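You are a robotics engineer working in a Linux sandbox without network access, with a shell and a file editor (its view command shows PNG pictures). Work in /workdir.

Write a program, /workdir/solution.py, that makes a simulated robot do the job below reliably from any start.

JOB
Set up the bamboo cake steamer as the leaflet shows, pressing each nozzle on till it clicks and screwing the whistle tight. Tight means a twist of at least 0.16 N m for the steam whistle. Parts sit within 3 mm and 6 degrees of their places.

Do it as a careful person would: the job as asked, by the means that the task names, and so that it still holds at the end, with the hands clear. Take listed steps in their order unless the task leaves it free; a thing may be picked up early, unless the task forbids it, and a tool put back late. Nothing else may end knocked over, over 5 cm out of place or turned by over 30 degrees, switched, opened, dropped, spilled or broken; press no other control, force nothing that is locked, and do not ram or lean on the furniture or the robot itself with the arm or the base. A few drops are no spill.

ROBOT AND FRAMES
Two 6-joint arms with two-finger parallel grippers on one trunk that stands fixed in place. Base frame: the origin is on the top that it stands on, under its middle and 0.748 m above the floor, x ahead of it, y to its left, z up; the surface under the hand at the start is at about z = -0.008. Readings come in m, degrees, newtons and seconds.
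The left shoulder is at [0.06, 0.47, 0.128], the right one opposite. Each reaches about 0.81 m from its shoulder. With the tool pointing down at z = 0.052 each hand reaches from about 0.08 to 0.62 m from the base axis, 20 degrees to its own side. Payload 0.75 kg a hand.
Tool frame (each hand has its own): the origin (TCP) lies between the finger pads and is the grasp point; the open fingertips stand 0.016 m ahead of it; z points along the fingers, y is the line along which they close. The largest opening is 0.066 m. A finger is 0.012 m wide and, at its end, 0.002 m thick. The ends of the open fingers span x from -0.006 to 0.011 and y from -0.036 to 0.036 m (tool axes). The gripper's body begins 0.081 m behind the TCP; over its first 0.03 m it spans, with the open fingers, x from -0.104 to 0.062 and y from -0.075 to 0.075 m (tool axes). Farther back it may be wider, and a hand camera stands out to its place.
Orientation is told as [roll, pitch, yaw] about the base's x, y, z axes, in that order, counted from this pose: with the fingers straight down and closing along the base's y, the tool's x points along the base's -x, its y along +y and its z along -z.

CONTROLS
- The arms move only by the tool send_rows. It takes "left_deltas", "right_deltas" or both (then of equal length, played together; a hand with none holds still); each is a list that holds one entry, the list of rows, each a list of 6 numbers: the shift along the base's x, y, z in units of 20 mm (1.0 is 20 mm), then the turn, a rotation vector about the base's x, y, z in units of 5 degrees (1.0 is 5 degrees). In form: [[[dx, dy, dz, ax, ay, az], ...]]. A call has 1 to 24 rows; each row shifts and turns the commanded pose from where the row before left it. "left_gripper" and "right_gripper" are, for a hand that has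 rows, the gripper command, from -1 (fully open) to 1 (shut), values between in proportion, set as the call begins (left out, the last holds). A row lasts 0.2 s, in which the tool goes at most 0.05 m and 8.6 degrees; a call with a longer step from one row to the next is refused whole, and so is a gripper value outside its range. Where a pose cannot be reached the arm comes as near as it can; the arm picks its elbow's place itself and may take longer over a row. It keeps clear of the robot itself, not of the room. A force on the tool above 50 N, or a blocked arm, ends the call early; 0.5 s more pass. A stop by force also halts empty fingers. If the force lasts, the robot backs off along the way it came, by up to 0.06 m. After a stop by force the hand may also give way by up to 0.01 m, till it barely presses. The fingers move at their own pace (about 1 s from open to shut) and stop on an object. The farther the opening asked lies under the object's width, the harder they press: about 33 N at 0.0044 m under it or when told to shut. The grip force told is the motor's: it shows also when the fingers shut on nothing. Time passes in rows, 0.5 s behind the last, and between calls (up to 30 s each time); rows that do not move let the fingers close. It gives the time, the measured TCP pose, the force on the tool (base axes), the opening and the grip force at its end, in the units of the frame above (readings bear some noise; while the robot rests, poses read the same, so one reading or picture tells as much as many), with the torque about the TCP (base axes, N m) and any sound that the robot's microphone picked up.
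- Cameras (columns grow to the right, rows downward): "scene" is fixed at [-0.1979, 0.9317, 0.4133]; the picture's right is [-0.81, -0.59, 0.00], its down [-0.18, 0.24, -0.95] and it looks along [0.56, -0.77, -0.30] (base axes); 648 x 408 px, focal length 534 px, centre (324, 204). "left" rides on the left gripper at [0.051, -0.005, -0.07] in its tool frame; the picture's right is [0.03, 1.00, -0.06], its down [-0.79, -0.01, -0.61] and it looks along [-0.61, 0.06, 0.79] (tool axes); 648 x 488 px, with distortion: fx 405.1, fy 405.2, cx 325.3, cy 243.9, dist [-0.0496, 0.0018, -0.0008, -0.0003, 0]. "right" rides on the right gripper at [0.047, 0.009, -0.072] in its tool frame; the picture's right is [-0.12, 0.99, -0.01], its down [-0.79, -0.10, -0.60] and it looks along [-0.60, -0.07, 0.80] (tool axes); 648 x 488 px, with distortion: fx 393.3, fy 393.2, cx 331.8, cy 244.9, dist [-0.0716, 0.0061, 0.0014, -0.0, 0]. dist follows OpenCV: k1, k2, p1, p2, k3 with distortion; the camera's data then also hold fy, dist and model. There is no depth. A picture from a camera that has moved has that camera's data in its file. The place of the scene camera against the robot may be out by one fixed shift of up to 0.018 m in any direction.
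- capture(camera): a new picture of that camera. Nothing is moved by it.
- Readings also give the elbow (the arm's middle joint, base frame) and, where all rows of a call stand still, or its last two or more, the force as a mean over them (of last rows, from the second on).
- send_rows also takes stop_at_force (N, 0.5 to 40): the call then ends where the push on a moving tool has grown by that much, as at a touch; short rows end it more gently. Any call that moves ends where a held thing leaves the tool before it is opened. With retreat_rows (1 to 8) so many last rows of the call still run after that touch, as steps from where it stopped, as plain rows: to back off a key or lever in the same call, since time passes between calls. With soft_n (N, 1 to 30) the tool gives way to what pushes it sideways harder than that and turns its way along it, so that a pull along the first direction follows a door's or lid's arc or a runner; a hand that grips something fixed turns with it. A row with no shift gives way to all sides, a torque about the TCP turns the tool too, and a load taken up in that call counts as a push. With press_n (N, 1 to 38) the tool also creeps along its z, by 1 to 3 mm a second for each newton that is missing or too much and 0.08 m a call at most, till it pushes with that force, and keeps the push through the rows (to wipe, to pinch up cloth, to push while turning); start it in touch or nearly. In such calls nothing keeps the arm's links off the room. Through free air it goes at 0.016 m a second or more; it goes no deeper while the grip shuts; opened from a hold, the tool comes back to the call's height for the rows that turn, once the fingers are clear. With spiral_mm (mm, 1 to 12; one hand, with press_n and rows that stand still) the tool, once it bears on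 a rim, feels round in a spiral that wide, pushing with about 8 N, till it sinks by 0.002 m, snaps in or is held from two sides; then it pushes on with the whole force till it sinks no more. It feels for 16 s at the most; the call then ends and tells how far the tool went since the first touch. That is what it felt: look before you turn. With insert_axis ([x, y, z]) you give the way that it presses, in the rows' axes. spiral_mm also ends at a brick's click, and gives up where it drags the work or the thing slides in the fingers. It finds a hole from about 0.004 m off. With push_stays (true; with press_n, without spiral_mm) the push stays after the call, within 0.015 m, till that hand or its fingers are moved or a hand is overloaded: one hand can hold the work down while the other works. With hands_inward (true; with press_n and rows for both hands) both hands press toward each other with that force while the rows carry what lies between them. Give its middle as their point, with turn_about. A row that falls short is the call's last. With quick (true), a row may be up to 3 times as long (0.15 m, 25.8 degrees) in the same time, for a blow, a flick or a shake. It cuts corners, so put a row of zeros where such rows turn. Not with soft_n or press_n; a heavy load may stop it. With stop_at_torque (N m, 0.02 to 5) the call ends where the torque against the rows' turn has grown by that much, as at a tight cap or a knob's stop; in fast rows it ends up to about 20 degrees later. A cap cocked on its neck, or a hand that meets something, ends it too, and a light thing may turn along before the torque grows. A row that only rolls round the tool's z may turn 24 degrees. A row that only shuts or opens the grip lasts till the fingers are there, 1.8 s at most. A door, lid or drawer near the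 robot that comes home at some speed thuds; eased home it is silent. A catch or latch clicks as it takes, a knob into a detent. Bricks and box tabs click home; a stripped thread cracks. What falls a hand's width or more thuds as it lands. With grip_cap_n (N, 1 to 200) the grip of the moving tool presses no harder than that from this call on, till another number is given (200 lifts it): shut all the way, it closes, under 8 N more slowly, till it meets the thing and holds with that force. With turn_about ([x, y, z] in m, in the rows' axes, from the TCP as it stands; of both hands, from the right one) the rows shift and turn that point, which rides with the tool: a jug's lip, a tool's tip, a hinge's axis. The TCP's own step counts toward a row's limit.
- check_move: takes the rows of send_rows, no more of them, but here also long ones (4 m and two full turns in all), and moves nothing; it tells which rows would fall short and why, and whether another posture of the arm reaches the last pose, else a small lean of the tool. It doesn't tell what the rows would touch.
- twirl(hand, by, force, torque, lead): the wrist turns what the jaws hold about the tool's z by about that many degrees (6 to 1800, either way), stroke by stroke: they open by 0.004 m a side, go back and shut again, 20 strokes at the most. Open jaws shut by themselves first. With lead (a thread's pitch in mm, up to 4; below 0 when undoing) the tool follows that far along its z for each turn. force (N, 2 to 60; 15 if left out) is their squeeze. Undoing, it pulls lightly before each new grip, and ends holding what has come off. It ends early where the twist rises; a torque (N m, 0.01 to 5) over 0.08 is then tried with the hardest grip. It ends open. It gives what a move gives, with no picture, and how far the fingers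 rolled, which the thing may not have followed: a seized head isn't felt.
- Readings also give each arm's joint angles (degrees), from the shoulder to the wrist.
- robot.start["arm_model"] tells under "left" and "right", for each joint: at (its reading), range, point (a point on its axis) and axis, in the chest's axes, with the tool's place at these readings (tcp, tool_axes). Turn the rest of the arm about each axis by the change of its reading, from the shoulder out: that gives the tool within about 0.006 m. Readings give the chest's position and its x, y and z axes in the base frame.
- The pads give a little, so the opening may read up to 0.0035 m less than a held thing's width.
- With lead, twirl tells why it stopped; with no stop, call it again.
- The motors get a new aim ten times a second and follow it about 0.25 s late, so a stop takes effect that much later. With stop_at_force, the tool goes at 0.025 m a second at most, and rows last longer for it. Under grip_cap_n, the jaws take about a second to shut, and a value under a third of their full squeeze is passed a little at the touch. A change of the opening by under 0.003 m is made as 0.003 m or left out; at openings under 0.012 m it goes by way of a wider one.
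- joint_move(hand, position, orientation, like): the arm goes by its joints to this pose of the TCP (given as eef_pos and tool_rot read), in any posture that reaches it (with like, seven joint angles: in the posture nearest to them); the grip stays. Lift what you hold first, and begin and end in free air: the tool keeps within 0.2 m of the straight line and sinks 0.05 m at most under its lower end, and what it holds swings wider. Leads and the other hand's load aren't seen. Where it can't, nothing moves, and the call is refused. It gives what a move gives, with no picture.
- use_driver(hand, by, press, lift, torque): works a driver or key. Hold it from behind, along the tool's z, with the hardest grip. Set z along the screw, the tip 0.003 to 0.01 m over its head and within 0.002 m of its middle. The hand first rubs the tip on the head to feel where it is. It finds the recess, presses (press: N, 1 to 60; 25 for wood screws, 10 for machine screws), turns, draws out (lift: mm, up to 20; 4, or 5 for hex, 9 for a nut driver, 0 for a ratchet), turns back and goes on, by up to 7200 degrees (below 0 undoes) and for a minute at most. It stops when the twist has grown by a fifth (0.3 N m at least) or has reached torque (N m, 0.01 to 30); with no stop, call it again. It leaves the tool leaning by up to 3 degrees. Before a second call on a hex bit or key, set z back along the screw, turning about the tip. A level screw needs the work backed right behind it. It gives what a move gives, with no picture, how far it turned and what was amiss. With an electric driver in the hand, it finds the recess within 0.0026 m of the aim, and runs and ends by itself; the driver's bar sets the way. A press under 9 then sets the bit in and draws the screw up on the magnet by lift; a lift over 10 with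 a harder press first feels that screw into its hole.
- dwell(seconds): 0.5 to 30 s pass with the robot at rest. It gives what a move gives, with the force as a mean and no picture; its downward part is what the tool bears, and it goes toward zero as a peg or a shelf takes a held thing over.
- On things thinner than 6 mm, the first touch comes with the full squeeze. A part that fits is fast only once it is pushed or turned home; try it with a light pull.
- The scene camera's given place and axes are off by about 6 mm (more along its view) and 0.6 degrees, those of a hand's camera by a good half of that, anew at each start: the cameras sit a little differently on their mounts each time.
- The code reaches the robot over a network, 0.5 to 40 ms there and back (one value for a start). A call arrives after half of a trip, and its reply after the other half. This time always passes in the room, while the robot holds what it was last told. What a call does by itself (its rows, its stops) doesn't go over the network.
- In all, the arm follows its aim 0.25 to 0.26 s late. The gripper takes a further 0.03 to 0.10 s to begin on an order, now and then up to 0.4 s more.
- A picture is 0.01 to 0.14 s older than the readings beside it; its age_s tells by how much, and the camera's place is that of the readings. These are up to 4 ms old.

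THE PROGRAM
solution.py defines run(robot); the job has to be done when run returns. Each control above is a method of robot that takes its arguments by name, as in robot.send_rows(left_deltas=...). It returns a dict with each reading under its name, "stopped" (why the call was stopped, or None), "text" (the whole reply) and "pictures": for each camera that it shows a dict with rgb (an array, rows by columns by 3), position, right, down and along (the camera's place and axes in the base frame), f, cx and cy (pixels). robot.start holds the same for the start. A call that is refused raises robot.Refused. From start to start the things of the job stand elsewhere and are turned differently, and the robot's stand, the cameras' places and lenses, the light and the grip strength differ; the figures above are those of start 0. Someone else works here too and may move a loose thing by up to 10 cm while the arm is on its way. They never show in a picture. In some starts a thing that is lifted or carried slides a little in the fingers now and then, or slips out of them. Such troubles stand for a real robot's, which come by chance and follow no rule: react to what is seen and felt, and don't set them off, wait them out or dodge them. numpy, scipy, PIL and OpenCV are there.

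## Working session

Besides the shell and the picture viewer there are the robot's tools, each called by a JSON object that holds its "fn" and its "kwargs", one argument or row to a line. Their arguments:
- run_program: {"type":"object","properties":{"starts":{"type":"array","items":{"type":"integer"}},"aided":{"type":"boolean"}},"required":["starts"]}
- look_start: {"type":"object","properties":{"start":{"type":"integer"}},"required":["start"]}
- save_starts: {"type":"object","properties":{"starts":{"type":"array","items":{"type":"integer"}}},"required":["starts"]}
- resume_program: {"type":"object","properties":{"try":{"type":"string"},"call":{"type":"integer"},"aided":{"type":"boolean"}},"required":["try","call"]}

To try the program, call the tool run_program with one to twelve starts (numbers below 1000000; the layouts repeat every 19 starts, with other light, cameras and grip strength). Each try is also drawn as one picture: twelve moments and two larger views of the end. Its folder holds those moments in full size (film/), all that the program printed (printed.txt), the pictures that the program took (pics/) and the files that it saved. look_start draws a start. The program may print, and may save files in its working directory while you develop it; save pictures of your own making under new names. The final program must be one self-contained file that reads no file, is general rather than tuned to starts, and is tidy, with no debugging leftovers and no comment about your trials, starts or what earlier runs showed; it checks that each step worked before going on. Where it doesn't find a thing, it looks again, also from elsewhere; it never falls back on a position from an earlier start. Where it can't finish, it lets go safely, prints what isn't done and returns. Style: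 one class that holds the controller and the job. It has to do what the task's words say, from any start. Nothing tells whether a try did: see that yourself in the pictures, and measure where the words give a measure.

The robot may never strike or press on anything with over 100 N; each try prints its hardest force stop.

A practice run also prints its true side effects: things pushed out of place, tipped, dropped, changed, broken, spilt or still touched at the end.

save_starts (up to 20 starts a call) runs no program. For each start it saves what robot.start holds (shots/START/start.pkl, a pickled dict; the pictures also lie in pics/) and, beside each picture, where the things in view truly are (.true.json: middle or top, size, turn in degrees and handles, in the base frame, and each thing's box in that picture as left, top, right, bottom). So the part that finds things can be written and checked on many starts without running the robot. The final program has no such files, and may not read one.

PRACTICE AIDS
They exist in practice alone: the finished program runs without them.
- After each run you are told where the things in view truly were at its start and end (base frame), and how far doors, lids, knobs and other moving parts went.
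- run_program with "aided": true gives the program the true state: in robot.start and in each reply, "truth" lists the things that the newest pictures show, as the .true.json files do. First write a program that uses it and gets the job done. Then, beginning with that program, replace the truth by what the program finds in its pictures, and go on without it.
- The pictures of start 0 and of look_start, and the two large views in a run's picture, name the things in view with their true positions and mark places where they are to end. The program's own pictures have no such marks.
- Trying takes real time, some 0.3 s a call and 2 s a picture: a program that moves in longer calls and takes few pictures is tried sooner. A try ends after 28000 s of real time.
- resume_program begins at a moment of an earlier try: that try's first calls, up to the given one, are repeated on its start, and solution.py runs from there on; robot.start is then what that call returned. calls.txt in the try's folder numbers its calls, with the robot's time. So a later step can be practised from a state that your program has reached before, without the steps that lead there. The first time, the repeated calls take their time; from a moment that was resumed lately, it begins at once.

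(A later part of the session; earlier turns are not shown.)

```bash
cd /workdir; cat src/4_map.py
```

```text
# ------------------------------------------------------------------------------------------ job

ORDER = ("whistle", "nozzle", "tube", "strainer", "lid")
# How far each part's axis leans from upright (degrees) in the ways that it can rest.
USUAL_RESTS = {"whistle": (0, 96), "nozzle": (0,), "tube": (0,), "strainer": (0,), "lid": (0,)}
RESTS = {"whistle": (0, 96), "nozzle": (0, 90, 180), "tube": (0, 90), "strainer": (0, 106), "lid": (0, 128)}
# Where a part can be gripped: height, radius and the open fingers' play (mm), and how far from its top
# the hand may come (degrees). The first grip is the one by which it is fitted.
GRIPS = {"whistle": [(9.5, 13.3, 8, 180), (41, 9.1, 6, 110)],
         "nozzle": [(19.5, 14.5, 5, 60), (6.5, 22, 8, 180)],
         "tube": [(55, 19.7, 8, 120)],
         "strainer": [(37, 5.1, 8, 100), (6.5, 14.2, 8, 180)],
         "lid": [(20, 7.45, 8, 75), (8, 20.65, 8, 180)]}
# How far over its seat a part meets what it is to be put on or into.
ENTRY = {"whistle": 11.2 * MM, "nozzle": 12 * MM, "tube": 11.55 * MM, "strainer": 55.65 * MM, "lid": 7.15 * MM}
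# How far over its seat a part meets its thread or its catch.
STOP_SHORT = {"whistle": 3.3 * MM, "nozzle": 6 * MM}
EASY_TILT = {"whistle": 15, "nozzle": 22, "tube": 30, "strainer": 30, "lid": 35}      # of the hand, in degrees
LEG_COST = 1.5          # of setting a part down and taking it again, against awkward poses
# The way back from a grip, in the tool frame, to where the camera has the whole part in view.
STAND_OFF = frame([[0, 0, -0.03], [0.018, 0, -0.07]])
LIFT = 0.04
MOST_TRIES = 12
TIGHT = 0.16 + 0.07     # N m: what is asked, and the most that the wrist's friction adds to the reading
TOUCH = 5.5             # N: more than the joints' friction shows as an upward force
HARDEST_PUSH = 43       # N

# The filter's state: for each arm six joint offsets, its base's shift and turn and its camera's turn;
# then the table's height and the things' size factor; then x, y and heading of each thing.
ARM_STATE = {"left": slice(0, 15), "right": slice(15, 30)}
TABLE, SCALE = 30, 31
ARM_DOUBT = np.r_[np.array([1.5, 0.8, 0.8, 3.5, 1.5, 3.5]) * DEG, np.array([5, 5, 2]) * MM,
                  np.array([0.6, 0.6, 0.1, 0.4, 0.4, 0.4]) * DEG]
CELL = 0.005
CELLS = np.stack(np.meshgrid(np.arange(-0.3, 0.9, CELL), np.arange(-0.85, 0.85, CELL), indexing="ij"), -1)

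# High, drawn-in poses that are safe before anything is known. For the left arm: the azimuth from its
# shoulder, the TCP's distance and height, the hand's further turn and its tilt (degrees, metres).
PARKED = (10, 0.25, 0.26, 0, -10)
SURVEY = [(0, 0.25, 0.31, 0, -20), (25, 0.27, 0.27, 30, -22), (20, 0.30, 0.32, 0, 2), (-5, 0.29, 0.33, 0, 5),
          (-15, 0.30, 0.30, -70, -10), (-25, 0.22, 0.24, 0, -30), (-30, 0.32, 0.34, 0, 5),
          (-45, 0.30, 0.32, 0, -15), (-55, 0.36, 0.34, 0, 5), (-72, 0.38, 0.33, 60, 0),
          (-70, 0.22, 0.25, 0, -30), (-78, 0.33, 0.32, 0, -8), (-105, 0.27, 0.29, 0, -15)]


class Setback(Exception):
    """A step went wrong and may be tried again."""


class SteamerJob:
    """The controller of both arms and the job that it does."""

    def __init__(self, robot):
        self.robot = robot
        self.reading = robot.start
        self.aim = dict.fromkeys(HANDS)         # commanded joint angles
        self.held = dict.fromkeys(HANDS)
        self.mount, self.palette, self.last_view = {}, {}, {}
        self.state = np.r_[np.zeros(TABLE), -0.008, 1.0]
        self.spread = np.diag(np.r_[ARM_DOUBT, ARM_DOUBT, 8 * MM, 0.05] ** 2)
        self.loose = []
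        self.boiler = self.room = None
        self.stacks = [["stud" if station == STUD else "stub"] for station in range(len(STATIONS))]
        self.bare = np.zeros(CELLS.shape[:2], bool)
        self.unseen = np.ones(CELLS.shape[:2])  # how likely a part lies there unnoticed
        self.dropped = False                    # whether a part may have come to lie on the boiler
        self.tight = False
        self.sounds = []
        self.setbacks = 0                       # since the last part was fitted
        self.random = np.random.default_rng(0)

    # ------------------------------------------------------------------ where things are

    @property
    def table(self):
        return self.state[TABLE]

    @property
    def scale(self):
        return self.state[SCALE]

    def parts(self, kind=None):
        """The loose parts that have been seen well enough, the surest first."""
        sure = [part for part in self.loose if part.credit > 0.5 and kind in (None, part.kind)]
        return sorted(sure, key=lambda part: -part.credit)

    def lacking(self, kind):
        """The stations that still need a part of this kind."""
        return [station for station, stack in enumerate(self.stacks)
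                if kind not in stack and (station == STUD) == (kind == "whistle")]

    def new_thing(self, kind, pose, lean, height):
        slot = len(self.state) + np.arange(3)
        self.state = np.r_[self.state, pose[:2, 3], heading(pose[:3, 1]) - np.pi / 2]
        self.spread = np.pad(self.spread, (0, 3))
        thing = Record(kind=kind, slot=slot, lean=lean, height=height, credit=0.0)
        self.loosen(thing, 0.1)
        return thing

    def loosen(self, thing, distance):
        """Tells the filter that a thing may have moved by about so much."""
        self.spread[thing.slot, thing.slot] += np.square([distance, distance, min(20 * distance, 0.3)])

    def forget(self, thing):
        self.loose = [other for other in self.loose if other is not thing]

    def pose_of(self, thing, state=None):
        state = self.state if state is None else state
        x, y, turn = state[..., thing.slot].T
        place = np.stack([x, y, state[..., TABLE] + state[..., SCALE] * thing.height], -1)
        return frame(place, about(Z, turn) @ about(Y, thing.lean))

    def seat(self, kind, station):
        return self.pose_of(self.boiler) @ frame(seat_of(kind, station) * self.scale)

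    def read_pose(self, hand):
        axes = Rotation.from_euler("xyz", self.reading[hand + "_tool_rot"], degrees=True).as_matrix()
        return frame(self.reading[hand + "_eef_pos"], axes @ FINGERS_DOWN)

    def joints(self, hand):
        return inverse(hand, self.read_pose(hand))

    def opening(self, hand):
        return self.reading[hand + "_gripper_width"]

    def base_error(self, hand, state):
        errors = state[..., ARM_STATE[hand]]
        return nudged(frame(SHOULDER[hand]), errors[..., 6:12]) @ frame(-SHOULDER[hand])

    def tool(self, hand, joints=None, state=None):
        """Where the tool truly is at these joint readings, or now."""
        state = self.state if state is None else state
        joints = self.joints(hand) if joints is None else joints
        return self.base_error(hand, state) @ forward(hand, joints + state[..., ARM_STATE[hand]][..., :6])

    def joints_for(self, hand, pose):
        """The joint readings at which the tool truly has this pose."""
        return inverse(hand, inv(self.base_error(hand, self.state)) @ pose) - self.state[ARM_STATE[hand]][:6]

    def camera(self, hand, joints, state=None):
        """The camera's pose; its error turns it about the fingertips, whose place in the picture is known."""
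        turn = (self.state if state is None else state)[..., ARM_STATE[hand]][..., 12:]
        error = frame(FINGERTIP * UP, Rotation.from_rotvec(turn).as_matrix()) @ frame(-FINGERTIP * UP)
        return self.tool(hand, joints, state) @ error @ self.mount[hand]

    def to_view(self, view, pose, state=None):
        """A thing's pose as the vision functions take it."""
        state = self.state if state is None else state
        seen = inv(self.camera(view.hand, view.joints, state)) @ pose
        return frame(seen[..., :3, 3] / state[..., SCALE, None], seen[..., :3, :3])

    def from_view(self, view, pose):
        return self.camera(view.hand, view.joints) @ frame(pose[:3, 3] * self.scale, pose[:3, :3])

    def sighting_misfit(self, sighting, thing, state):
        pose = self.to_view(sighting.view, self.pose_of(thing, state), state)
        return twist_between(sighting.pose, pose) @ sighting.equations[:, :6].T - sighting.equations[:, 6]

    def linearised(self, misfit, pairs):
        return slopes(lambda state: np.hstack([misfit(*pair, state) for pair in pairs]), self.state)

    def match(self, misfit, pairs):
        if not pairs:
            return []
        values, slope = self.linearised(misfit, pairs)
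        return jointly_likeliest(pairs, values, slope @ self.spread @ slope.T + np.eye(len(values)))

    def learn(self, misfit, pairs):
        """The iterated Kalman update; pairs that fit the others badly count less."""
        if not pairs:
            return
        prior = self.state
        for repeat in range(3):
            values, slope = self.linearised(misfit, pairs)
            if repeat:
                squares = np.sum(values.reshape(len(pairs), -1) ** 2, 1)
                weights = np.repeat(1 / np.sqrt(1 + squares / 12), len(values) // len(pairs))
                values, slope = values * weights, slope * weights[:, None]
            gain = np.linalg.solve(slope @ self.spread @ slope.T + np.eye(len(values)), slope @ self.spread).T
            self.state = prior - gain @ (values + slope @ (prior - self.state))
        kept = np.eye(len(prior)) - gain @ slope
        self.spread = kept @ self.spread @ kept.T + gain @ gain.T

    # ------------------------------------------------------------------ looking

    def take_picture(self, hand):
        picture = self.robot.capture(camera=hand)["pictures"][hand]
        axes = Rotation.from_matrix(np.array([picture[axis] for axis in ("right", "down", "along")]).T)
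        told_mount = inv(self.read_pose(hand)) @ frame(picture["position"], axes.as_matrix())
        return make_view(picture, hand=hand, joints=self.joints(hand), opening=self.opening(hand),
                         told_mount=told_mount)

    def prepare(self, view):
        self.last_view[view.hand] = view
        hide_fingers(view, self.mount[view.hand])
        classify(view, self.palette[view.hand])
        view.field = edge_field(view, np.clip(0.45 / self.camera(view.hand, view.joints)[2, 3], 1, 3))

    def floor(self, view, level, middle=None, reach=None):
        """Points at a level over the table: round a middle, or all that the camera looks down on."""
        eye, height = self.camera(view.hand, view.joints)[:3, 3], self.table + level * self.scale
        if middle is None:
            middle, reach = eye, 1.2 * abs(eye[2] - height)
        steps = np.arange(-reach, reach, 2.5 * MM)
        grid = np.stack(np.meshgrid(steps, steps, [0]), -1).reshape(-1, 3)
        return grid[norm(grid, axis=1) < reach] + [*middle[:2], height]

    def spot(self, view, kind, lean, floor, sway=2, stands_out=False):
        """Fits of the parts of a kind that touch a floor and lean by so much, give or take sway (degrees)."""
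        if not len(floor):
            return []
        camera = self.camera(view.hand, view.joints)
        into, drop = inv(camera), max(camera[2, 3] - floor[0, 2], 0.08)
        middles = carry(into, floor) / self.scale + resting_height(kind, lean) * into[:3, 2]
        if len(floor) > 200:
            span = int(RADIUS[kind] * view.focal[0] / (drop + 0.05)) * 2 + 1
            nearby = cv2.blur(view.colours[MATERIAL[kind]] * view.usable, (span, span)) * view.usable
            middles = middles[lookup(nearby, project(view, middles)) > 0.15]
        turns = np.arange(0, 360, 10 / max(np.sin(lean), 1e-6)) * DEG
        axes = into[:3, :3] @ about(Z, turns) @ about(Y, lean)
        scores = likeness(view, kind, np.repeat(middles, len(axes), 0), np.tile(axes[:, :, 2], (len(middles), 1)),
                          0.7 if stands_out else 0.45, stands_out).reshape(-1, len(axes))
        freedom = freedoms(into, [4 * MM, 4 * MM, 0.04 * drop], [sway, sway, 10 * (len(axes) > 1)])
        fits = []
        while len(fits) < (8 if stands_out else 2) and scores.max(initial=0) > (0.25 if stands_out else 0.08):
            where, turn = np.unravel_index(scores.argmax(), scores.shape)
            fit = fit_part(view, kind, frame(middles[where], axes[turn]), freedom, stands_out)
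            fit.lean, fit.height = lean, resting_height(kind, lean) + (floor[0, 2] - self.table) / self.scale
            fits.append(fit)
            scores[norm(middles - middles[where], axis=1) < RADIUS[kind]] = 0
        return fits

    def spot_parts(self, view, rests, level=0.0):
        """All parts that a picture shows resting in one of these ways, at this level over the table."""
        floor = self.floor(view, level)
        return [fit for kind in rests for lean in rests[kind]
                for fit in self.spot(view, kind, lean * DEG, floor, stands_out=True)]

    def spot_stray(self, view, kind, floor, leans=np.arange(0, 181, 15) * DEG, stands_out=False):
        """The best fit, if there is a good one, of a part that may lean on something or lie on it."""
        fits = [fit for lean in leans for fit in self.spot(view, kind, lean, floor, 8, stands_out) if fit.merit > 0.52]
        for fit in fits:
            place = self.from_view(view, fit.pose)
            fit.lean = np.arccos(np.clip(place[2, 2], -1, 1))
            fit.height = (place[2, 3] - self.table) / self.scale
            fit.pose = self.to_view(view, frame(place[:3, 3], about(Z, heading(place[:3, 2])) @ about(Y, fit.lean)))
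        return sorted(fits, key=lambda fit: fit.merit * fit.seen ** 0.25)[-1:]

    def spot_again(self, view, part):
        """Fits of a known part, close to where it is thought to be."""
        level = part.height - resting_height(part.kind, part.lean)
        floor = self.floor(view, level, self.pose_of(part)[:3, 3], 15 * MM)
        if np.isclose(level, 0):
            return self.spot(self.table_only(view), part.kind, part.lean, floor)
        return self.spot_stray(view, part.kind, floor, np.clip(part.lean + np.array([-12, 0, 12]) * DEG, 0, np.pi))

    def spot_on_boiler(self, view, kind):
        """Fits of a part that lies on the boiler's top, or askew at a station that lacks it."""
        fits = []
        for station in self.lacking(kind):
            level = BOILER[2] + SEAT[kind] + ENTRY[kind] - 6 * MM
            floor = self.floor(view, level, self.seat(kind, station)[:3, 3], 18 * MM)
            fits += self.spot_stray(view, kind, floor, np.arange(0, 46, 15) * DEG)
        floor = self.floor(view, BOILER[2])
        floor = floor[np.all(abs(carry(inv(self.pose_of(self.boiler)), floor)) < BOILER * self.scale, 1)]
        on_top = self.spot_stray(self.without_stacks(view), kind, floor, stands_out=MATERIAL[kind] == "brass")
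        return fits + [fit for fit in on_top if fit.merit > 0.58]

    def without_stacks(self, view):
        view = Record(**{**vars(view), "usable": view.usable.copy()})
        for station, stack in enumerate(self.stacks):
            for kind in stack:
                hide(view, carry(self.to_view(view, self.seat(kind, station)), 1.1 * skin_of(kind)))
        return view

    def table_only(self, view):
        """The view without what the boiler and the leaflet cover."""
        view, into = self.without_stacks(view), inv(self.camera(view.hand, view.joints))
        box = np.array(list(product(np.linspace(-1, 1, 12), np.linspace(-1, 1, 4), (-1, 0))))
        hide(view, carry(into @ self.pose_of(self.boiler), box * BOILER * self.scale))
        sheet = np.array([[LEAFLET_RIDGE[0] * up, side, LEAFLET_RIDGE[1] * up]
                          for up, side in product(np.linspace(0.04, 1, 8), np.linspace(-0.48, 0.48, 12))])
        hide(view, carry(into @ self.room.leaflet, sheet * self.room.leaflet_width))
        return view

    def note_parts(self, view, fits):
        """Matches good fits with the parts known so far, adds the others, and returns the parts seen."""
        sightings = []
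        for fit in sorted(fits, key=lambda fit: -fit.merit * fit.seen ** 0.25):
            aside = [norm(np.cross(other.pose[:3, 3], unit(fit.pose[:3, 3]))) for other in sightings]
            if fit.merit > 0.44 and min(aside, default=1) > 24 * MM:
                fit.equations, fit.place = condensed(fit, 0.02, 5 * DEG), self.from_view(view, fit.pose)
                sightings.append(fit)
        pairs = self.match(self.sighting_misfit, [
            (sighting, part) for sighting, part in product(sightings, self.loose)
            if (part.kind, part.lean) == (sighting.kind, sighting.lean) and np.isclose(part.height, sighting.height)
            and norm(self.state[part.slot[:2]] - sighting.place[:2, 3]) < 0.08])
        for sighting in sightings:
            if not any(sighting is matched for matched, _ in pairs):
                self.loose.append(self.new_thing(sighting.kind, sighting.place, sighting.lean, sighting.height))
                pairs.append((sighting, self.loose[-1]))
        self.learn(self.sighting_misfit, pairs)
        for sighting, part in pairs:
            part.credit = min(part.credit + sighting.merit, 2.0)
        return [part for _, part in pairs]

    def drop_stale_parts(self, view, seen):
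        """Forgets parts whose place shows bare table, or another part."""
        for part in [part for part in self.loose if not any(part is other for other in seen)]:
            pose = self.pose_of(part)
            pixels = project(view, carry(self.to_view(view, pose), 0.7 * skin_of(part.kind)))
            gone = np.mean(lookup(view.colours["table"], pixels) * lookup(view.usable, pixels)) > 0.8
            rivals = [other for other in seen if norm(self.pose_of(other)[:2, 3] - pose[:2, 3]) < 22 * MM]
            if gone and part.credit > 1:
                self.miss(pose[:3, 3])
            if gone or any(other.kind == part.kind or other.credit > part.credit for other in rivals):
                self.forget(part)

    def note_table(self, view):
        """Notes where the table has been looked at, and where it was seen bare."""
        points = carry(inv(self.camera(view.hand, view.joints)), np.insert(CELLS, 2, self.table, -1))
        pixels = project(view, points)
        usable = lookup(view.usable, pixels) > 0
        bare = usable & (lookup(cv2.blur(view.colours["table"], (3, 3)), pixels) > 0.7)
        self.bare |= bare
        self.unseen *= 1 - usable * ramp(norm(points, axis=-1), 0.65, 0.3) * np.where(bare, 0.95, 0.3)

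    def miss(self, place):
        """Notes that a part has gone from about this place."""
        self.unseen += 0.3 + 10 * np.exp(-np.sum((CELLS - place[:2]) ** 2, -1) / 0.12 ** 2)

    def fit_boiler(self, view, pose, reach):
        into = inv(self.camera(view.hand, view.joints))
        pose = self.to_view(view, pose)
        return fit_pose(view, lambda eye: boiler_edges(self.stacks, eye), pose,
                        freedoms(into, [reach, reach, 2 * MM], [0.3, 0.3, 1.5]),
                        reach * view.focal[0] / max(inv(pose)[2, 3], 0.12))

    def note_boiler(self, view):
        """Updates the boiler's pose; tells whether the picture showed it there."""
        fit = self.fit_boiler(view, self.pose_of(self.boiler), 4 * MM)
        if fit.seen < 60 or fit.quality < (0.4 if self.lacking("nozzle") else 0.28):    # the later parts have play
            return False
        fit.equations = condensed(fit, 0.004, 0.3 * DEG)
        self.learn(self.sighting_misfit, [(fit, self.boiler)])
        return True

    def find_boiler(self, views):
        """Tries each way in which two of the stubs seen could be two of the boiler's stations."""
        poses = []
        stubs = [self.pose_of(stub)[:3, 3] for stub in self.parts("stub")]
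        for (first, second), (a, b) in product(combinations(stubs, 2), permutations(STATIONS * self.scale, 2)):
            if abs(norm(second - first) - abs(b - a)) < 4 * MM:
                poses.append(frame(first, about(Z, heading((second - first) * (b - a)))) @ frame([-a, 0, 0]))
        if not poses:
            return
        scores = np.zeros(len(poses))
        for view, (number, pose) in product(views, enumerate(poses)):
            pose = self.to_view(view, pose)
            points, tangents = boiler_edges(self.stacks, inv(pose)[:3, 3])
            scores[number] += np.prod(edge_agreement(view, carry(pose, points), tangents @ pose[:3, :3].T))
        self.boiler = self.new_thing("boiler", poses[scores.argmax()], 0.0, BOILER[2])
        if sum(self.note_boiler(view) for view in views) < 2:
            self.boiler = None

    def find_room(self):
        """The table's outline, the wall at its far edge and the leaflet, which makes a notch in that edge."""
        bare = cv2.morphologyEx(self.bare.astype(np.uint8), cv2.MORPH_OPEN, np.ones((4, 4)), anchor=(1, 1))
        _, labels, stats, _ = cv2.connectedComponentsWithStats(bare)
        cells = CELLS[(bare > 0) & (stats[labels, cv2.CC_STAT_AREA] * CELL ** 2 > 0.04)]
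        turn = ((cv2.minAreaRect(cells.astype(np.float32))[2] + 45) % 90 - 45) * DEG
        depth, across = (cells @ about(Z, turn)[:2, :2]).T
        strips = np.arange(across.min(), across.max(), CELL)
        in_front = depth < depth.max() - 0.07
        ends = np.array([depth[in_front & (abs(across - strip) <= CELL / 2)].max(initial=-1) for strip in strips])
        covered = np.r_[False, ends < depth.max() - 0.12, False]
        runs = np.flatnonzero(np.diff(covered)).reshape(-1, 2)
        if not len(runs):
            return
        first, last = runs[np.argmax(np.diff(runs))]
        front = about(Z, turn) @ [np.percentile(ends[first:last], 70), strips[first:last].mean(), self.table]
        self.room = Record(axes=about(Z, turn), low=np.array([depth.min(), across.min()]),
                           high=np.array([depth.max(), across.max()]), leaflet=frame(front, about(Z, turn)),
                           leaflet_width=(last - first + 1) * CELL)

    def from_edge(self, points):
        """How far within the table's outline points lie."""
        local = points[..., :2] @ self.room.axes[:2, :2]
        return np.minimum(local - self.room.low, self.room.high - local).min(-1)

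    def survey(self):
        """Calibrates each arm on the parts that it sees, joins the two arms' maps and finds the boiler."""
        views, maps = [], []
        self.regain_aims()
        for hand in HANDS:
            self.travel(hand, self.survey_pose(hand, *PARKED), opening=FULL_OPENING)
        for hand in HANDS:
            own = []
            for entry in SURVEY:
                entry += self.random.uniform(-1, 1, 5) * [6, 0.01, 0.01, 25, 5] * (self.setbacks > 0)
                self.move(hand, [self.joints_for(hand, self.survey_pose(hand, *entry))], rest=1)
                own.append(self.take_picture(hand))
            self.travel(hand, self.survey_pose(hand, *PARKED))
            self.mount[hand] = np.median([find_mount(view, own[0].told_mount) for view in own[::2]], 0)
            self.palette[hand] = learn_palette(own)
            views += own
        for hand in HANDS:
            self.loose = []
            for view in views:
                if view.hand == hand:
                    self.prepare(view)
                    self.note_parts(view, self.spot_parts(view, USUAL_RESTS)
                                    + self.spot_parts(view, {"stub": (0,)}, BOILER[2]))
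            maps.append(self.parts())
        twins = [(a, b) for a, b in product(*maps) if a.kind == b.kind]
        self.learn(twin_misfit, self.match(twin_misfit, twins))
        self.loose = maps[0] + maps[1]
        self.find_boiler(views)
        self.loose = []
        for view in views:
            self.note_table(view)
        self.find_room()
        if not (self.boiler and self.room):
            raise Setback("the boiler or the leaflet can't be made out")
        for view in views:
            self.note_surroundings(view, USUAL_RESTS)

    def note_surroundings(self, view, rests, fits=()):
        """Notes the parts on the table, and those of further fits; returns the parts seen."""
        view = self.table_only(view)
        seen = self.note_parts(view, [*self.spot_parts(view, rests), *fits])
        self.drop_stale_parts(view, seen)
        return seen

    @staticmethod
    def survey_pose(hand, azimuth, distance, height, turn, tilt):
        place = SHOULDER[hand] * [1, 1, 0] + about(Z, SIDE[hand] * azimuth * DEG) @ [distance, 0, height]
        return frame(place, pointing(SIDE[hand] * (azimuth + turn) * DEG, tilt * DEG))
```

```bash
cd /workdir; cat src/5_motion.py src/6_plan.py
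```

```text
    # ------------------------------------------------------------------ keeping clear

    def free_space(self, points, skip=None):
        """Distance from points to all that stands on or by the table but skip, a part or a station's stack."""
        gaps = [from_rod(points, a, b) - radius for a, b, radius in zip(MAST, MAST[1:], (0.04, 0.03, 0.03))]
        gaps += [outside(abs(points - [0.01, 0.47 * side, 0]) - [0.16, 0.105, 0.02]) for side in (1, -1)]
        cylinders = [(MAST[0], 0.056, 0.035)] + [(SHOULDER[hand] * [1, 1, 0], 0.085, 0.17) for hand in HANDS]
        if self.room:
            room, width = self.room, self.room.leaflet_width
            local = carry(inv(room.leaflet), points)
            face = unit(np.array([-LEAFLET_RIDGE[1], 0, LEAFLET_RIDGE[0]]))
            gaps.append(room.high[0] - points @ room.axes[:, 0])
            gaps.append(np.maximum.reduce([local @ face, abs(local[..., 1]) - width / 2,
                                           local[..., 2] - LEAFLET_RIDGE[1] * width]) - 5 * MM)
        if self.boiler:
            half = BOILER * [1, 1, 0.5] * self.scale
            gaps.append(outside(abs(carry(inv(self.pose_of(self.boiler)), points) + half * UP) - half))
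            cylinders += [(self.seat(kind, station)[:3, 3], RADIUS[kind] * self.scale, HEIGHT[kind] * self.scale / 2)
                          for station, stack in enumerate(self.stacks) if stack is not skip for kind in stack]
        for part in self.parts():
            if part is not skip:
                pose, radius, half = self.pose_of(part), RADIUS[part.kind], HEIGHT[part.kind] / 2
                gaps.append(from_cylinder(carry(inv(pose), points), radius * self.scale, half * self.scale))
        return np.minimum.reduce(gaps + [from_cylinder(points - middle, *size) for middle, *size in cylinders])

    def clearance(self, hand, joints, opening, skip=None, load=None):
        """For many sets of joint angles, the least gap that the arm and its load leave.

        The fingertips, whose place is known best, may come nearer to things than the rest.
        """
        finger = FINGER_BALLS + [0, opening / 2, 0, 0]
        balls = np.vstack([finger, finger * [1, -1, 1, 1], BODY_BALLS])
        balls[:, 3] += 0.06 * (FINGERTIP - balls[:, 2]) - 5 * MM
        if load:
            skin = carry(load.grasp, skin_of(load.kind)[::7] * self.scale)
            balls = np.vstack([balls, np.insert(skin, 3, 5 * MM, 1)])
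        tools = self.tool(hand, joints)
        wrists = tools[:, :3, 3] - WRIST_TO_TCP * tools[:, :3, 2]
        forearm = np.linspace(elbow_of(hand, joints), wrists, 5, endpoint=False, axis=1)
        points = np.concatenate([carry(tools, balls[:, :3]), forearm], 1)
        radii = np.r_[balls[:, 3], [0.045] * 5]
        over_table = (points[..., 2] - self.table) * np.where(radii < 4 * MM, 4, 1)
        return np.min(np.minimum(self.free_space(points, skip), over_table) - radii, 1)

    def route(self, hand, goal):
        """Joint angles to pass through on a short way to the goal that keeps well clear of things."""
        start, opening, load = self.joints(hand), self.opening(hand), self.held[hand]
        opening = opening if load else FULL_OPENING
        nodes = [start, goal]
        for joints in (start, goal, (start + goal) / 2):
            pose = self.tool(hand, joints)
            inward = unit((SHOULDER[hand] - pose[:3, 3]) * [1, 1, 0])
            for rise, back in ((0.04, 0), (0.04, 0.04), (0.1, 0.02), (0.1, 0.1), (0.03, 0.15), (0.2, 0.1)):
                nodes.append(self.joints_for(hand, shifted(pose, rise * UP + back * inward)))
            nodes.append(np.array([joints[0], -20 * DEG, 100 * DEG, 0, 105 * DEG, joints[5]]))
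        nodes = np.array(nodes[:2] + [node for node in nodes[2:] if joint_room(node) > 0])
        ends = self.clearance(hand, nodes[:2], opening, load=load)
        lengths = norm((nodes[:, None] - nodes) * JOINT_WEIGHT, axis=-1) + 0.05
        checked = set()
        while True:
            came_from = dijkstra(lengths, indices=1, return_predecessors=True)[1]
            way = [0]
            while way[-1] != 1:
                way.append(came_from[way[-1]])
            fresh = [leg for leg in zip(way, way[1:]) if leg not in checked]
            if not fresh:
                break
            for a, b in fresh:
                steps = np.linspace(nodes[a], nodes[b], int(norm((nodes[a] - nodes[b]) * JOINT_WEIGHT) / 0.012) + 2)
                away = norm((steps[:, None] - nodes[:2]) * JOINT_WEIGHT, axis=-1)
                wanted = np.minimum(np.min(ends - 2 * MM + 0.15 * away, 1), 0.03)
                gaps = self.clearance(hand, steps, opening, load=load)
                lengths[a, b] += 50 * np.max(wanted - gaps, initial=0) + 100 * np.any(gaps < np.minimum(wanted, 4 * MM))
                lengths[b, a] = lengths[a, b]
                checked |= {(a, b), (b, a)}
        if lengths[way[:-1], way[1:]].max() > 100:
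            raise Setback("there is no clear way for the %s arm" % hand)
        return nodes[way[1:]]

    # ------------------------------------------------------------------ moving

    def command(self, control, **arguments):
        try:
            self.reading = getattr(self.robot, control)(**arguments)
        except self.robot.Refused as refusal:
            raise Setback("the robot refused a move: %s" % refusal)
        if self.reading.get("heard"):
            self.sounds.append(str(self.reading["heard"]))

    def paced(self, hand, start, end):
        """The joint angles of each row from start to end: the nearer the hand is to things, the slower it goes."""
        shares = np.linspace(0, 1, 41)
        poses = forward(hand, start + np.outer(shares, end - start))
        shifts, turns = norm(twist_between(poses[:-1], poses[1:]).reshape(-1, 2, 3), axis=-1).T
        tips = poses[1:, :3, 3] - 0.03 * UP * bool(self.held[hand])
        strides = np.interp(np.minimum(self.free_space(tips), tips[:, 2] - 0.07), [0.04, 0.13], [0.012, 0.045])
        times = np.r_[0, np.cumsum(np.maximum(shifts / strides, turns / (8 * DEG)) + 1e-9)]
        return start + np.outer(np.interp(np.linspace(0, times[-1], int(times[-1]) + 2)[1:], times, shares), end - start)

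    def send(self, hand, aims, opening=None, rest=0):
        """Leads the command through these joint angles."""
        path, options = [self.aim[hand]], {}
        for aim in aims:
            path.extend(self.paced(hand, path[-1], aim))
        poses = forward(hand, np.array(path + path[-1:] * rest))
        rows = twist_between(poses[:-1], poses[1:]) / np.repeat([20 * MM, 5 * DEG], 3)
        if opening is not None:
            options[hand + "_gripper"] = float(np.clip(1 - 2 * opening / FULL_OPENING, -1, 1))
        for first in range(0, len(rows), 24):
            self.command("send_rows", **{hand + "_deltas": [rows[first:first + 24].round(6).tolist()]}, **options)
            if self.reading["stopped"]:
                break
        self.aim[hand], stopped = path[-1], self.reading["stopped"]
        if stopped:
            self.regain_aims()
        self.check_load(hand)
        if stopped:
            raise Setback("the %s arm was stopped: %s" % (hand, stopped))

    def check_load(self, hand):
        """Notices fingers that have closed further, on a narrower place of the part or on nothing."""
        load = self.held[hand]
        if load and self.opening(hand) < load.width - 4.5 * MM:
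            self.command("dwell", seconds=1.0)
            load.width = self.opening(hand) + MM
            if load.width < 3.5 * MM:
                self.held[hand], self.dropped = None, True
                self.miss(self.tool(hand)[:3, 3])
                raise Setback("the %s slipped out of the fingers" % load.kind)

    def regain_aims(self):
        """At first and after a stop the commanded poses aren't known: sets them anew."""
        for hand in HANDS:
            joints = self.joints(hand)
            self.aim[hand] = joints + friction(hand, joints)[0]
            pose = forward(hand, self.aim[hand])
            angles = Rotation.from_matrix(pose[:3, :3] @ FINGERS_DOWN).as_euler("xyz", degrees=True)
            try:
                self.command("joint_move", hand=hand, position=pose[:3, 3].tolist(), orientation=angles.tolist(),
                             like=list(self.reading[hand + "_joint angles"]))
            except Setback:
                self.aim[hand] = joints

    def move(self, hand, goals, **options):
        """Goes through these joint readings, with the command leading by what gravity and friction take.

        Where a joint turns back, its command first crosses the friction's band, so that all joints set off together.
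        """
        joints, aims = self.joints(hand), [self.aim[hand]]
        lead = self.aim[hand] - joints - friction(hand, joints)[0]
        for goal in goals:
            (sag, band), step = friction(hand, goal), goal - joints
            going_on = (step * lead > 0) & (abs(step) < 3 * DEG)
            change = (np.sign(step) * band - lead) * ramp(abs(step), 0, 0.3 * DEG) * np.where(going_on, 0.3, 1)
            if abs(change).max() > DEG:
                aims.append(aims[-1] + 0.8 * change)
            joints, lead = goal, lead + change
            aims.append(goal + sag + lead)
        self.send(hand, aims[1:], **options)

    def travel(self, hand, pose, **options):
        """Goes to a pose through free air."""
        self.move(hand, self.route(hand, self.joints_for(hand, pose)), rest=1, **options)

    def glide(self, hand, *poses, **options):
        """Goes through poses nearby, slowly and in straight lines."""
        path = [self.tool(hand)]
        for pose in poses:
            twist = twist_between(path[-1], pose)
            shares = np.linspace(0, 1, int(max(norm(twist[:3]) / 0.02, norm(twist[3:]) / (7 * DEG))) + 2)[1:]
            path.extend(nudged(path[-1], shares[:, None] * twist))
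        self.move(hand, self.joints_for(hand, np.array(path[1:])), **options)

    def off(self, hand, pose):
        """How far the pads are from where this tool pose has them."""
        return (carry(self.tool(hand), PAD) - carry(pose, PAD))[0]

    def settle(self, hand, pose, tolerance):
        """Glides to a pose, and corrects if the pads miss it in height, or sideways by more than so much."""
        too_low = 0
        for _ in range(4):
            self.glide(hand, shifted(pose, -too_low * UP))
            off = self.off(hand, pose)
            if norm(off[:2]) < tolerance and (abs(off[2]) < 2 * MM or self.push(hand) > TOUCH):
                break
            too_low = np.clip(-off[2], 0, MM)

    def push(self, hand):
        return self.reading[hand + "_contact_force"][2]

    def strain(self, hand, force, shift):
        """The change of the joints' command that adds this force at the pads and moves them by this shift."""
        lever = levers(hand, self.joints(hand))
        give = lever / STIFFNESS
        return (force + shift @ inv(give @ lever.T)) @ give

    def bear(self, hand, force, shift=np.zeros(3)):
        """Sets the downward push of a hand that is in touch."""
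        self.send(hand, [self.aim[hand] + self.strain(hand, (self.push(hand) - force) * UP, shift)], rest=2)

    def relax(self, hand):
        """Takes the push off a hand that is in touch, without pulling."""
        joints = self.joints(hand)
        sag, band = friction(hand, joints)
        self.send(hand, [joints + sag + np.clip(self.aim[hand] - joints - sag, -0.8 * band, 0.8 * band)], rest=1)

    def feel_round(self, hand, size):
        """Slides what the hand presses on a rim in a widening spiral, so that it sinks in."""
        shares = np.linspace(0.3, 1, 23)
        spiral = revolved((size * shares, 0), 27 * shares)
        self.send(hand, [*self.aim[hand] + self.strain(hand, 3 * spiral, 2 * MM * spiral), self.aim[hand]])

    def set_grip(self, hand, opening):
        self.send(hand, [], opening=opening, rest=1)

    def withdraw(self, hand, opening):
        """Lets go and draws the hand back."""
        self.held[hand] = None
        self.set_grip(hand, opening)
        self.glide(hand, *self.tool(hand) @ STAND_OFF, rest=1)

    # ------------------------------------------------------------------ planning

    def grasps(self, kind, most_play=np.inf):
        """The ways to hold a part: each grip at each pitch, with the part's pose in the tool frame."""
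        grasps = []
        for number, (level, radius, play, most_pitch) in enumerate(GRIPS[kind]):
            width, middle = 2 * radius * MM * self.scale, (HEIGHT[kind] / 2 - level * MM) * self.scale
            opening = min(width + 2 * min(play * MM, most_play), FULL_OPENING)
            for pitch in np.arange(-most_pitch, most_pitch + 1, 5) * DEG:
                grasps.append(Record(kind=kind, grasp=frame(PAD, about(Y, pitch) @ FINGERS_DOWN) @ frame(middle * UP),
                                     width=width, opening=opening, for_fitting=number == 0))
        return grasps

    def reach(self, hand, place, grasps, skip=None, easy_tilt=40):
        """For each grasp the cost and the tool pose of the best way to hold a part at this place."""
        rolls = frame(axes=about(Z, np.arange(0, 360, 15 if skip is None else 5) * DEG))
        tools = place @ rolls @ inv(np.array([grasp.grasp for grasp in grasps]))[:, None]
        costs = np.full(tools.shape[:2], np.inf)
        tilts = np.arccos(np.clip(-tools[..., 2, 2], -1, 1)) / DEG
        possible = (tilts < 65) & (abs(tools[..., 2, 1]) < (0.15 if skip is None else 0.6))
        possible[possible] = joint_room(self.joints_for(hand, tools[possible])) > 0
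        if possible.any():
            poses = tools[possible]
            joints = self.joints_for(hand, np.array([poses, *poses @ STAND_OFF[:, None], shifted(poses, LIFT * UP)]))
            opening = max(grasp.opening for grasp in grasps)
            gap = self.clearance(hand, joints.reshape(-1, 6), opening, skip).reshape(4, -1).min(0)
            room = joint_room(joints).min(0)
            cost = ((tilts[possible] / easy_tilt) ** 2 + 2 * ramp(gap, 18 * MM, 5 * MM) ** 2
                    + ramp(room, 20 * DEG, 0) ** 2 + 0.3 * joints[0, :, 3] ** 2 + 0.05 * joints[0, :, 5] ** 2)
            sight = np.linspace(place[:3, 3], (poses @ STAND_OFF[1] @ self.mount[hand])[:, :3, 3], 12)[3:]
            cost += 3 * abs(poses[:, 2, 1]) + 8 * ramp(gap, 5 * MM, 0)
            cost += 3 * ramp(self.free_space(sight, skip).min(0), 12 * MM, -8 * MM) ** 2
            cost += self.random.uniform(0, 0.15 * self.setbacks, len(cost))
            costs[possible] = np.where((gap > 0) & (room > 0), cost, np.inf)
        return costs.min(1), tools[np.arange(len(grasps)), costs.argmin(1)]

    def resting_places(self, kind, leans):
        """Poses, each with its lean, for a part at roomy spots of the table, chiefly where both arms reach."""
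        cells = CELLS[::3, ::3][self.bare[::3, ::3]]
        cells = cells[(self.from_edge(cells) > 0.08) & (cells[:, 0] > 0.05)]
        room = self.free_space(np.insert(cells, 2, self.table + 0.015, 1))
        distance = np.max([norm(cells - SHOULDER[hand][:2], axis=1) for hand in HANDS], 0)
        merit = np.where(room > 0.04, np.minimum(room, 0.11) - 0.3 * np.maximum(distance, 0.55), -np.inf)
        spots = []
        while len(spots) < 14 and merit.max() > -np.inf:
            spots.append(cells[merit.argmax()])
            merit[norm(cells - spots[-1], axis=1) < 0.06 + 0.005 * len(spots)] = -np.inf
        return [(frame([*spot, self.table + resting_height(kind, lean * DEG) * self.scale],
                       about(Z, turn * DEG) @ about(Y, lean * DEG)), lean * DEG)
                for spot, lean in product(spots, leans) for turn in range(0, 360, 45 if lean % 180 else 360)]

    def plan(self, part, station):
        """The first leg of the cheapest way from a part's place to its station, if need be by the table."""
        def stop(place, lean, **how):
            costs, tools = zip(*[self.reach(hand, place, grasps, **how) for hand in HANDS])
            return Record(place=place, lean=lean, costs=np.array(costs), tools=np.array(tools))

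        kind = part.kind
        for most_play in (np.inf, 3.5 * MM):        # in a tight corner the fingers open less
            grasps = self.grasps(kind, most_play)
            stops = [stop(self.pose_of(part), part.lean, skip=part)]
            if stops[0].costs.min() < 5:
                break
        goal = shifted(self.seat(kind, station), ENTRY[kind] * self.scale * UP)
        stops.append(stop(goal, 0.0, skip=self.stacks[station], easy_tilt=EASY_TILT[kind]))
        stops[1].costs[:, [not grasp.for_fitting for grasp in grasps]] = np.inf
        if np.min(stops[0].costs + stops[1].costs) > LEG_COST:
            places = self.resting_places(kind, RESTS[kind][:2 if part.lean > 45 * DEG else 1])
            stops += [stop(place, lean) for place, lean in places]
        costs = np.array([stop.costs.ravel() for stop in stops])
        places = np.array([stop.place[:3, 3] for stop in stops])
        legs = np.min(costs[:, None] + costs, -1) + LEG_COST + 0.5 * norm(places[:, None] - places, axis=-1)
        after = dijkstra(legs, indices=1, return_predecessors=True)[1][0]
        if after < 0:
            raise Setback("no arm can take the %s where it lies" % kind)
        arm, number = np.unravel_index(np.argmin(costs[0] + costs[after]), stops[0].costs.shape)
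        return Record(hand=HANDS[arm], hold=grasps[number], pick=stops[0].tools[arm, number],
                      by_way_of=stops[after] if after > 1 else None)
```

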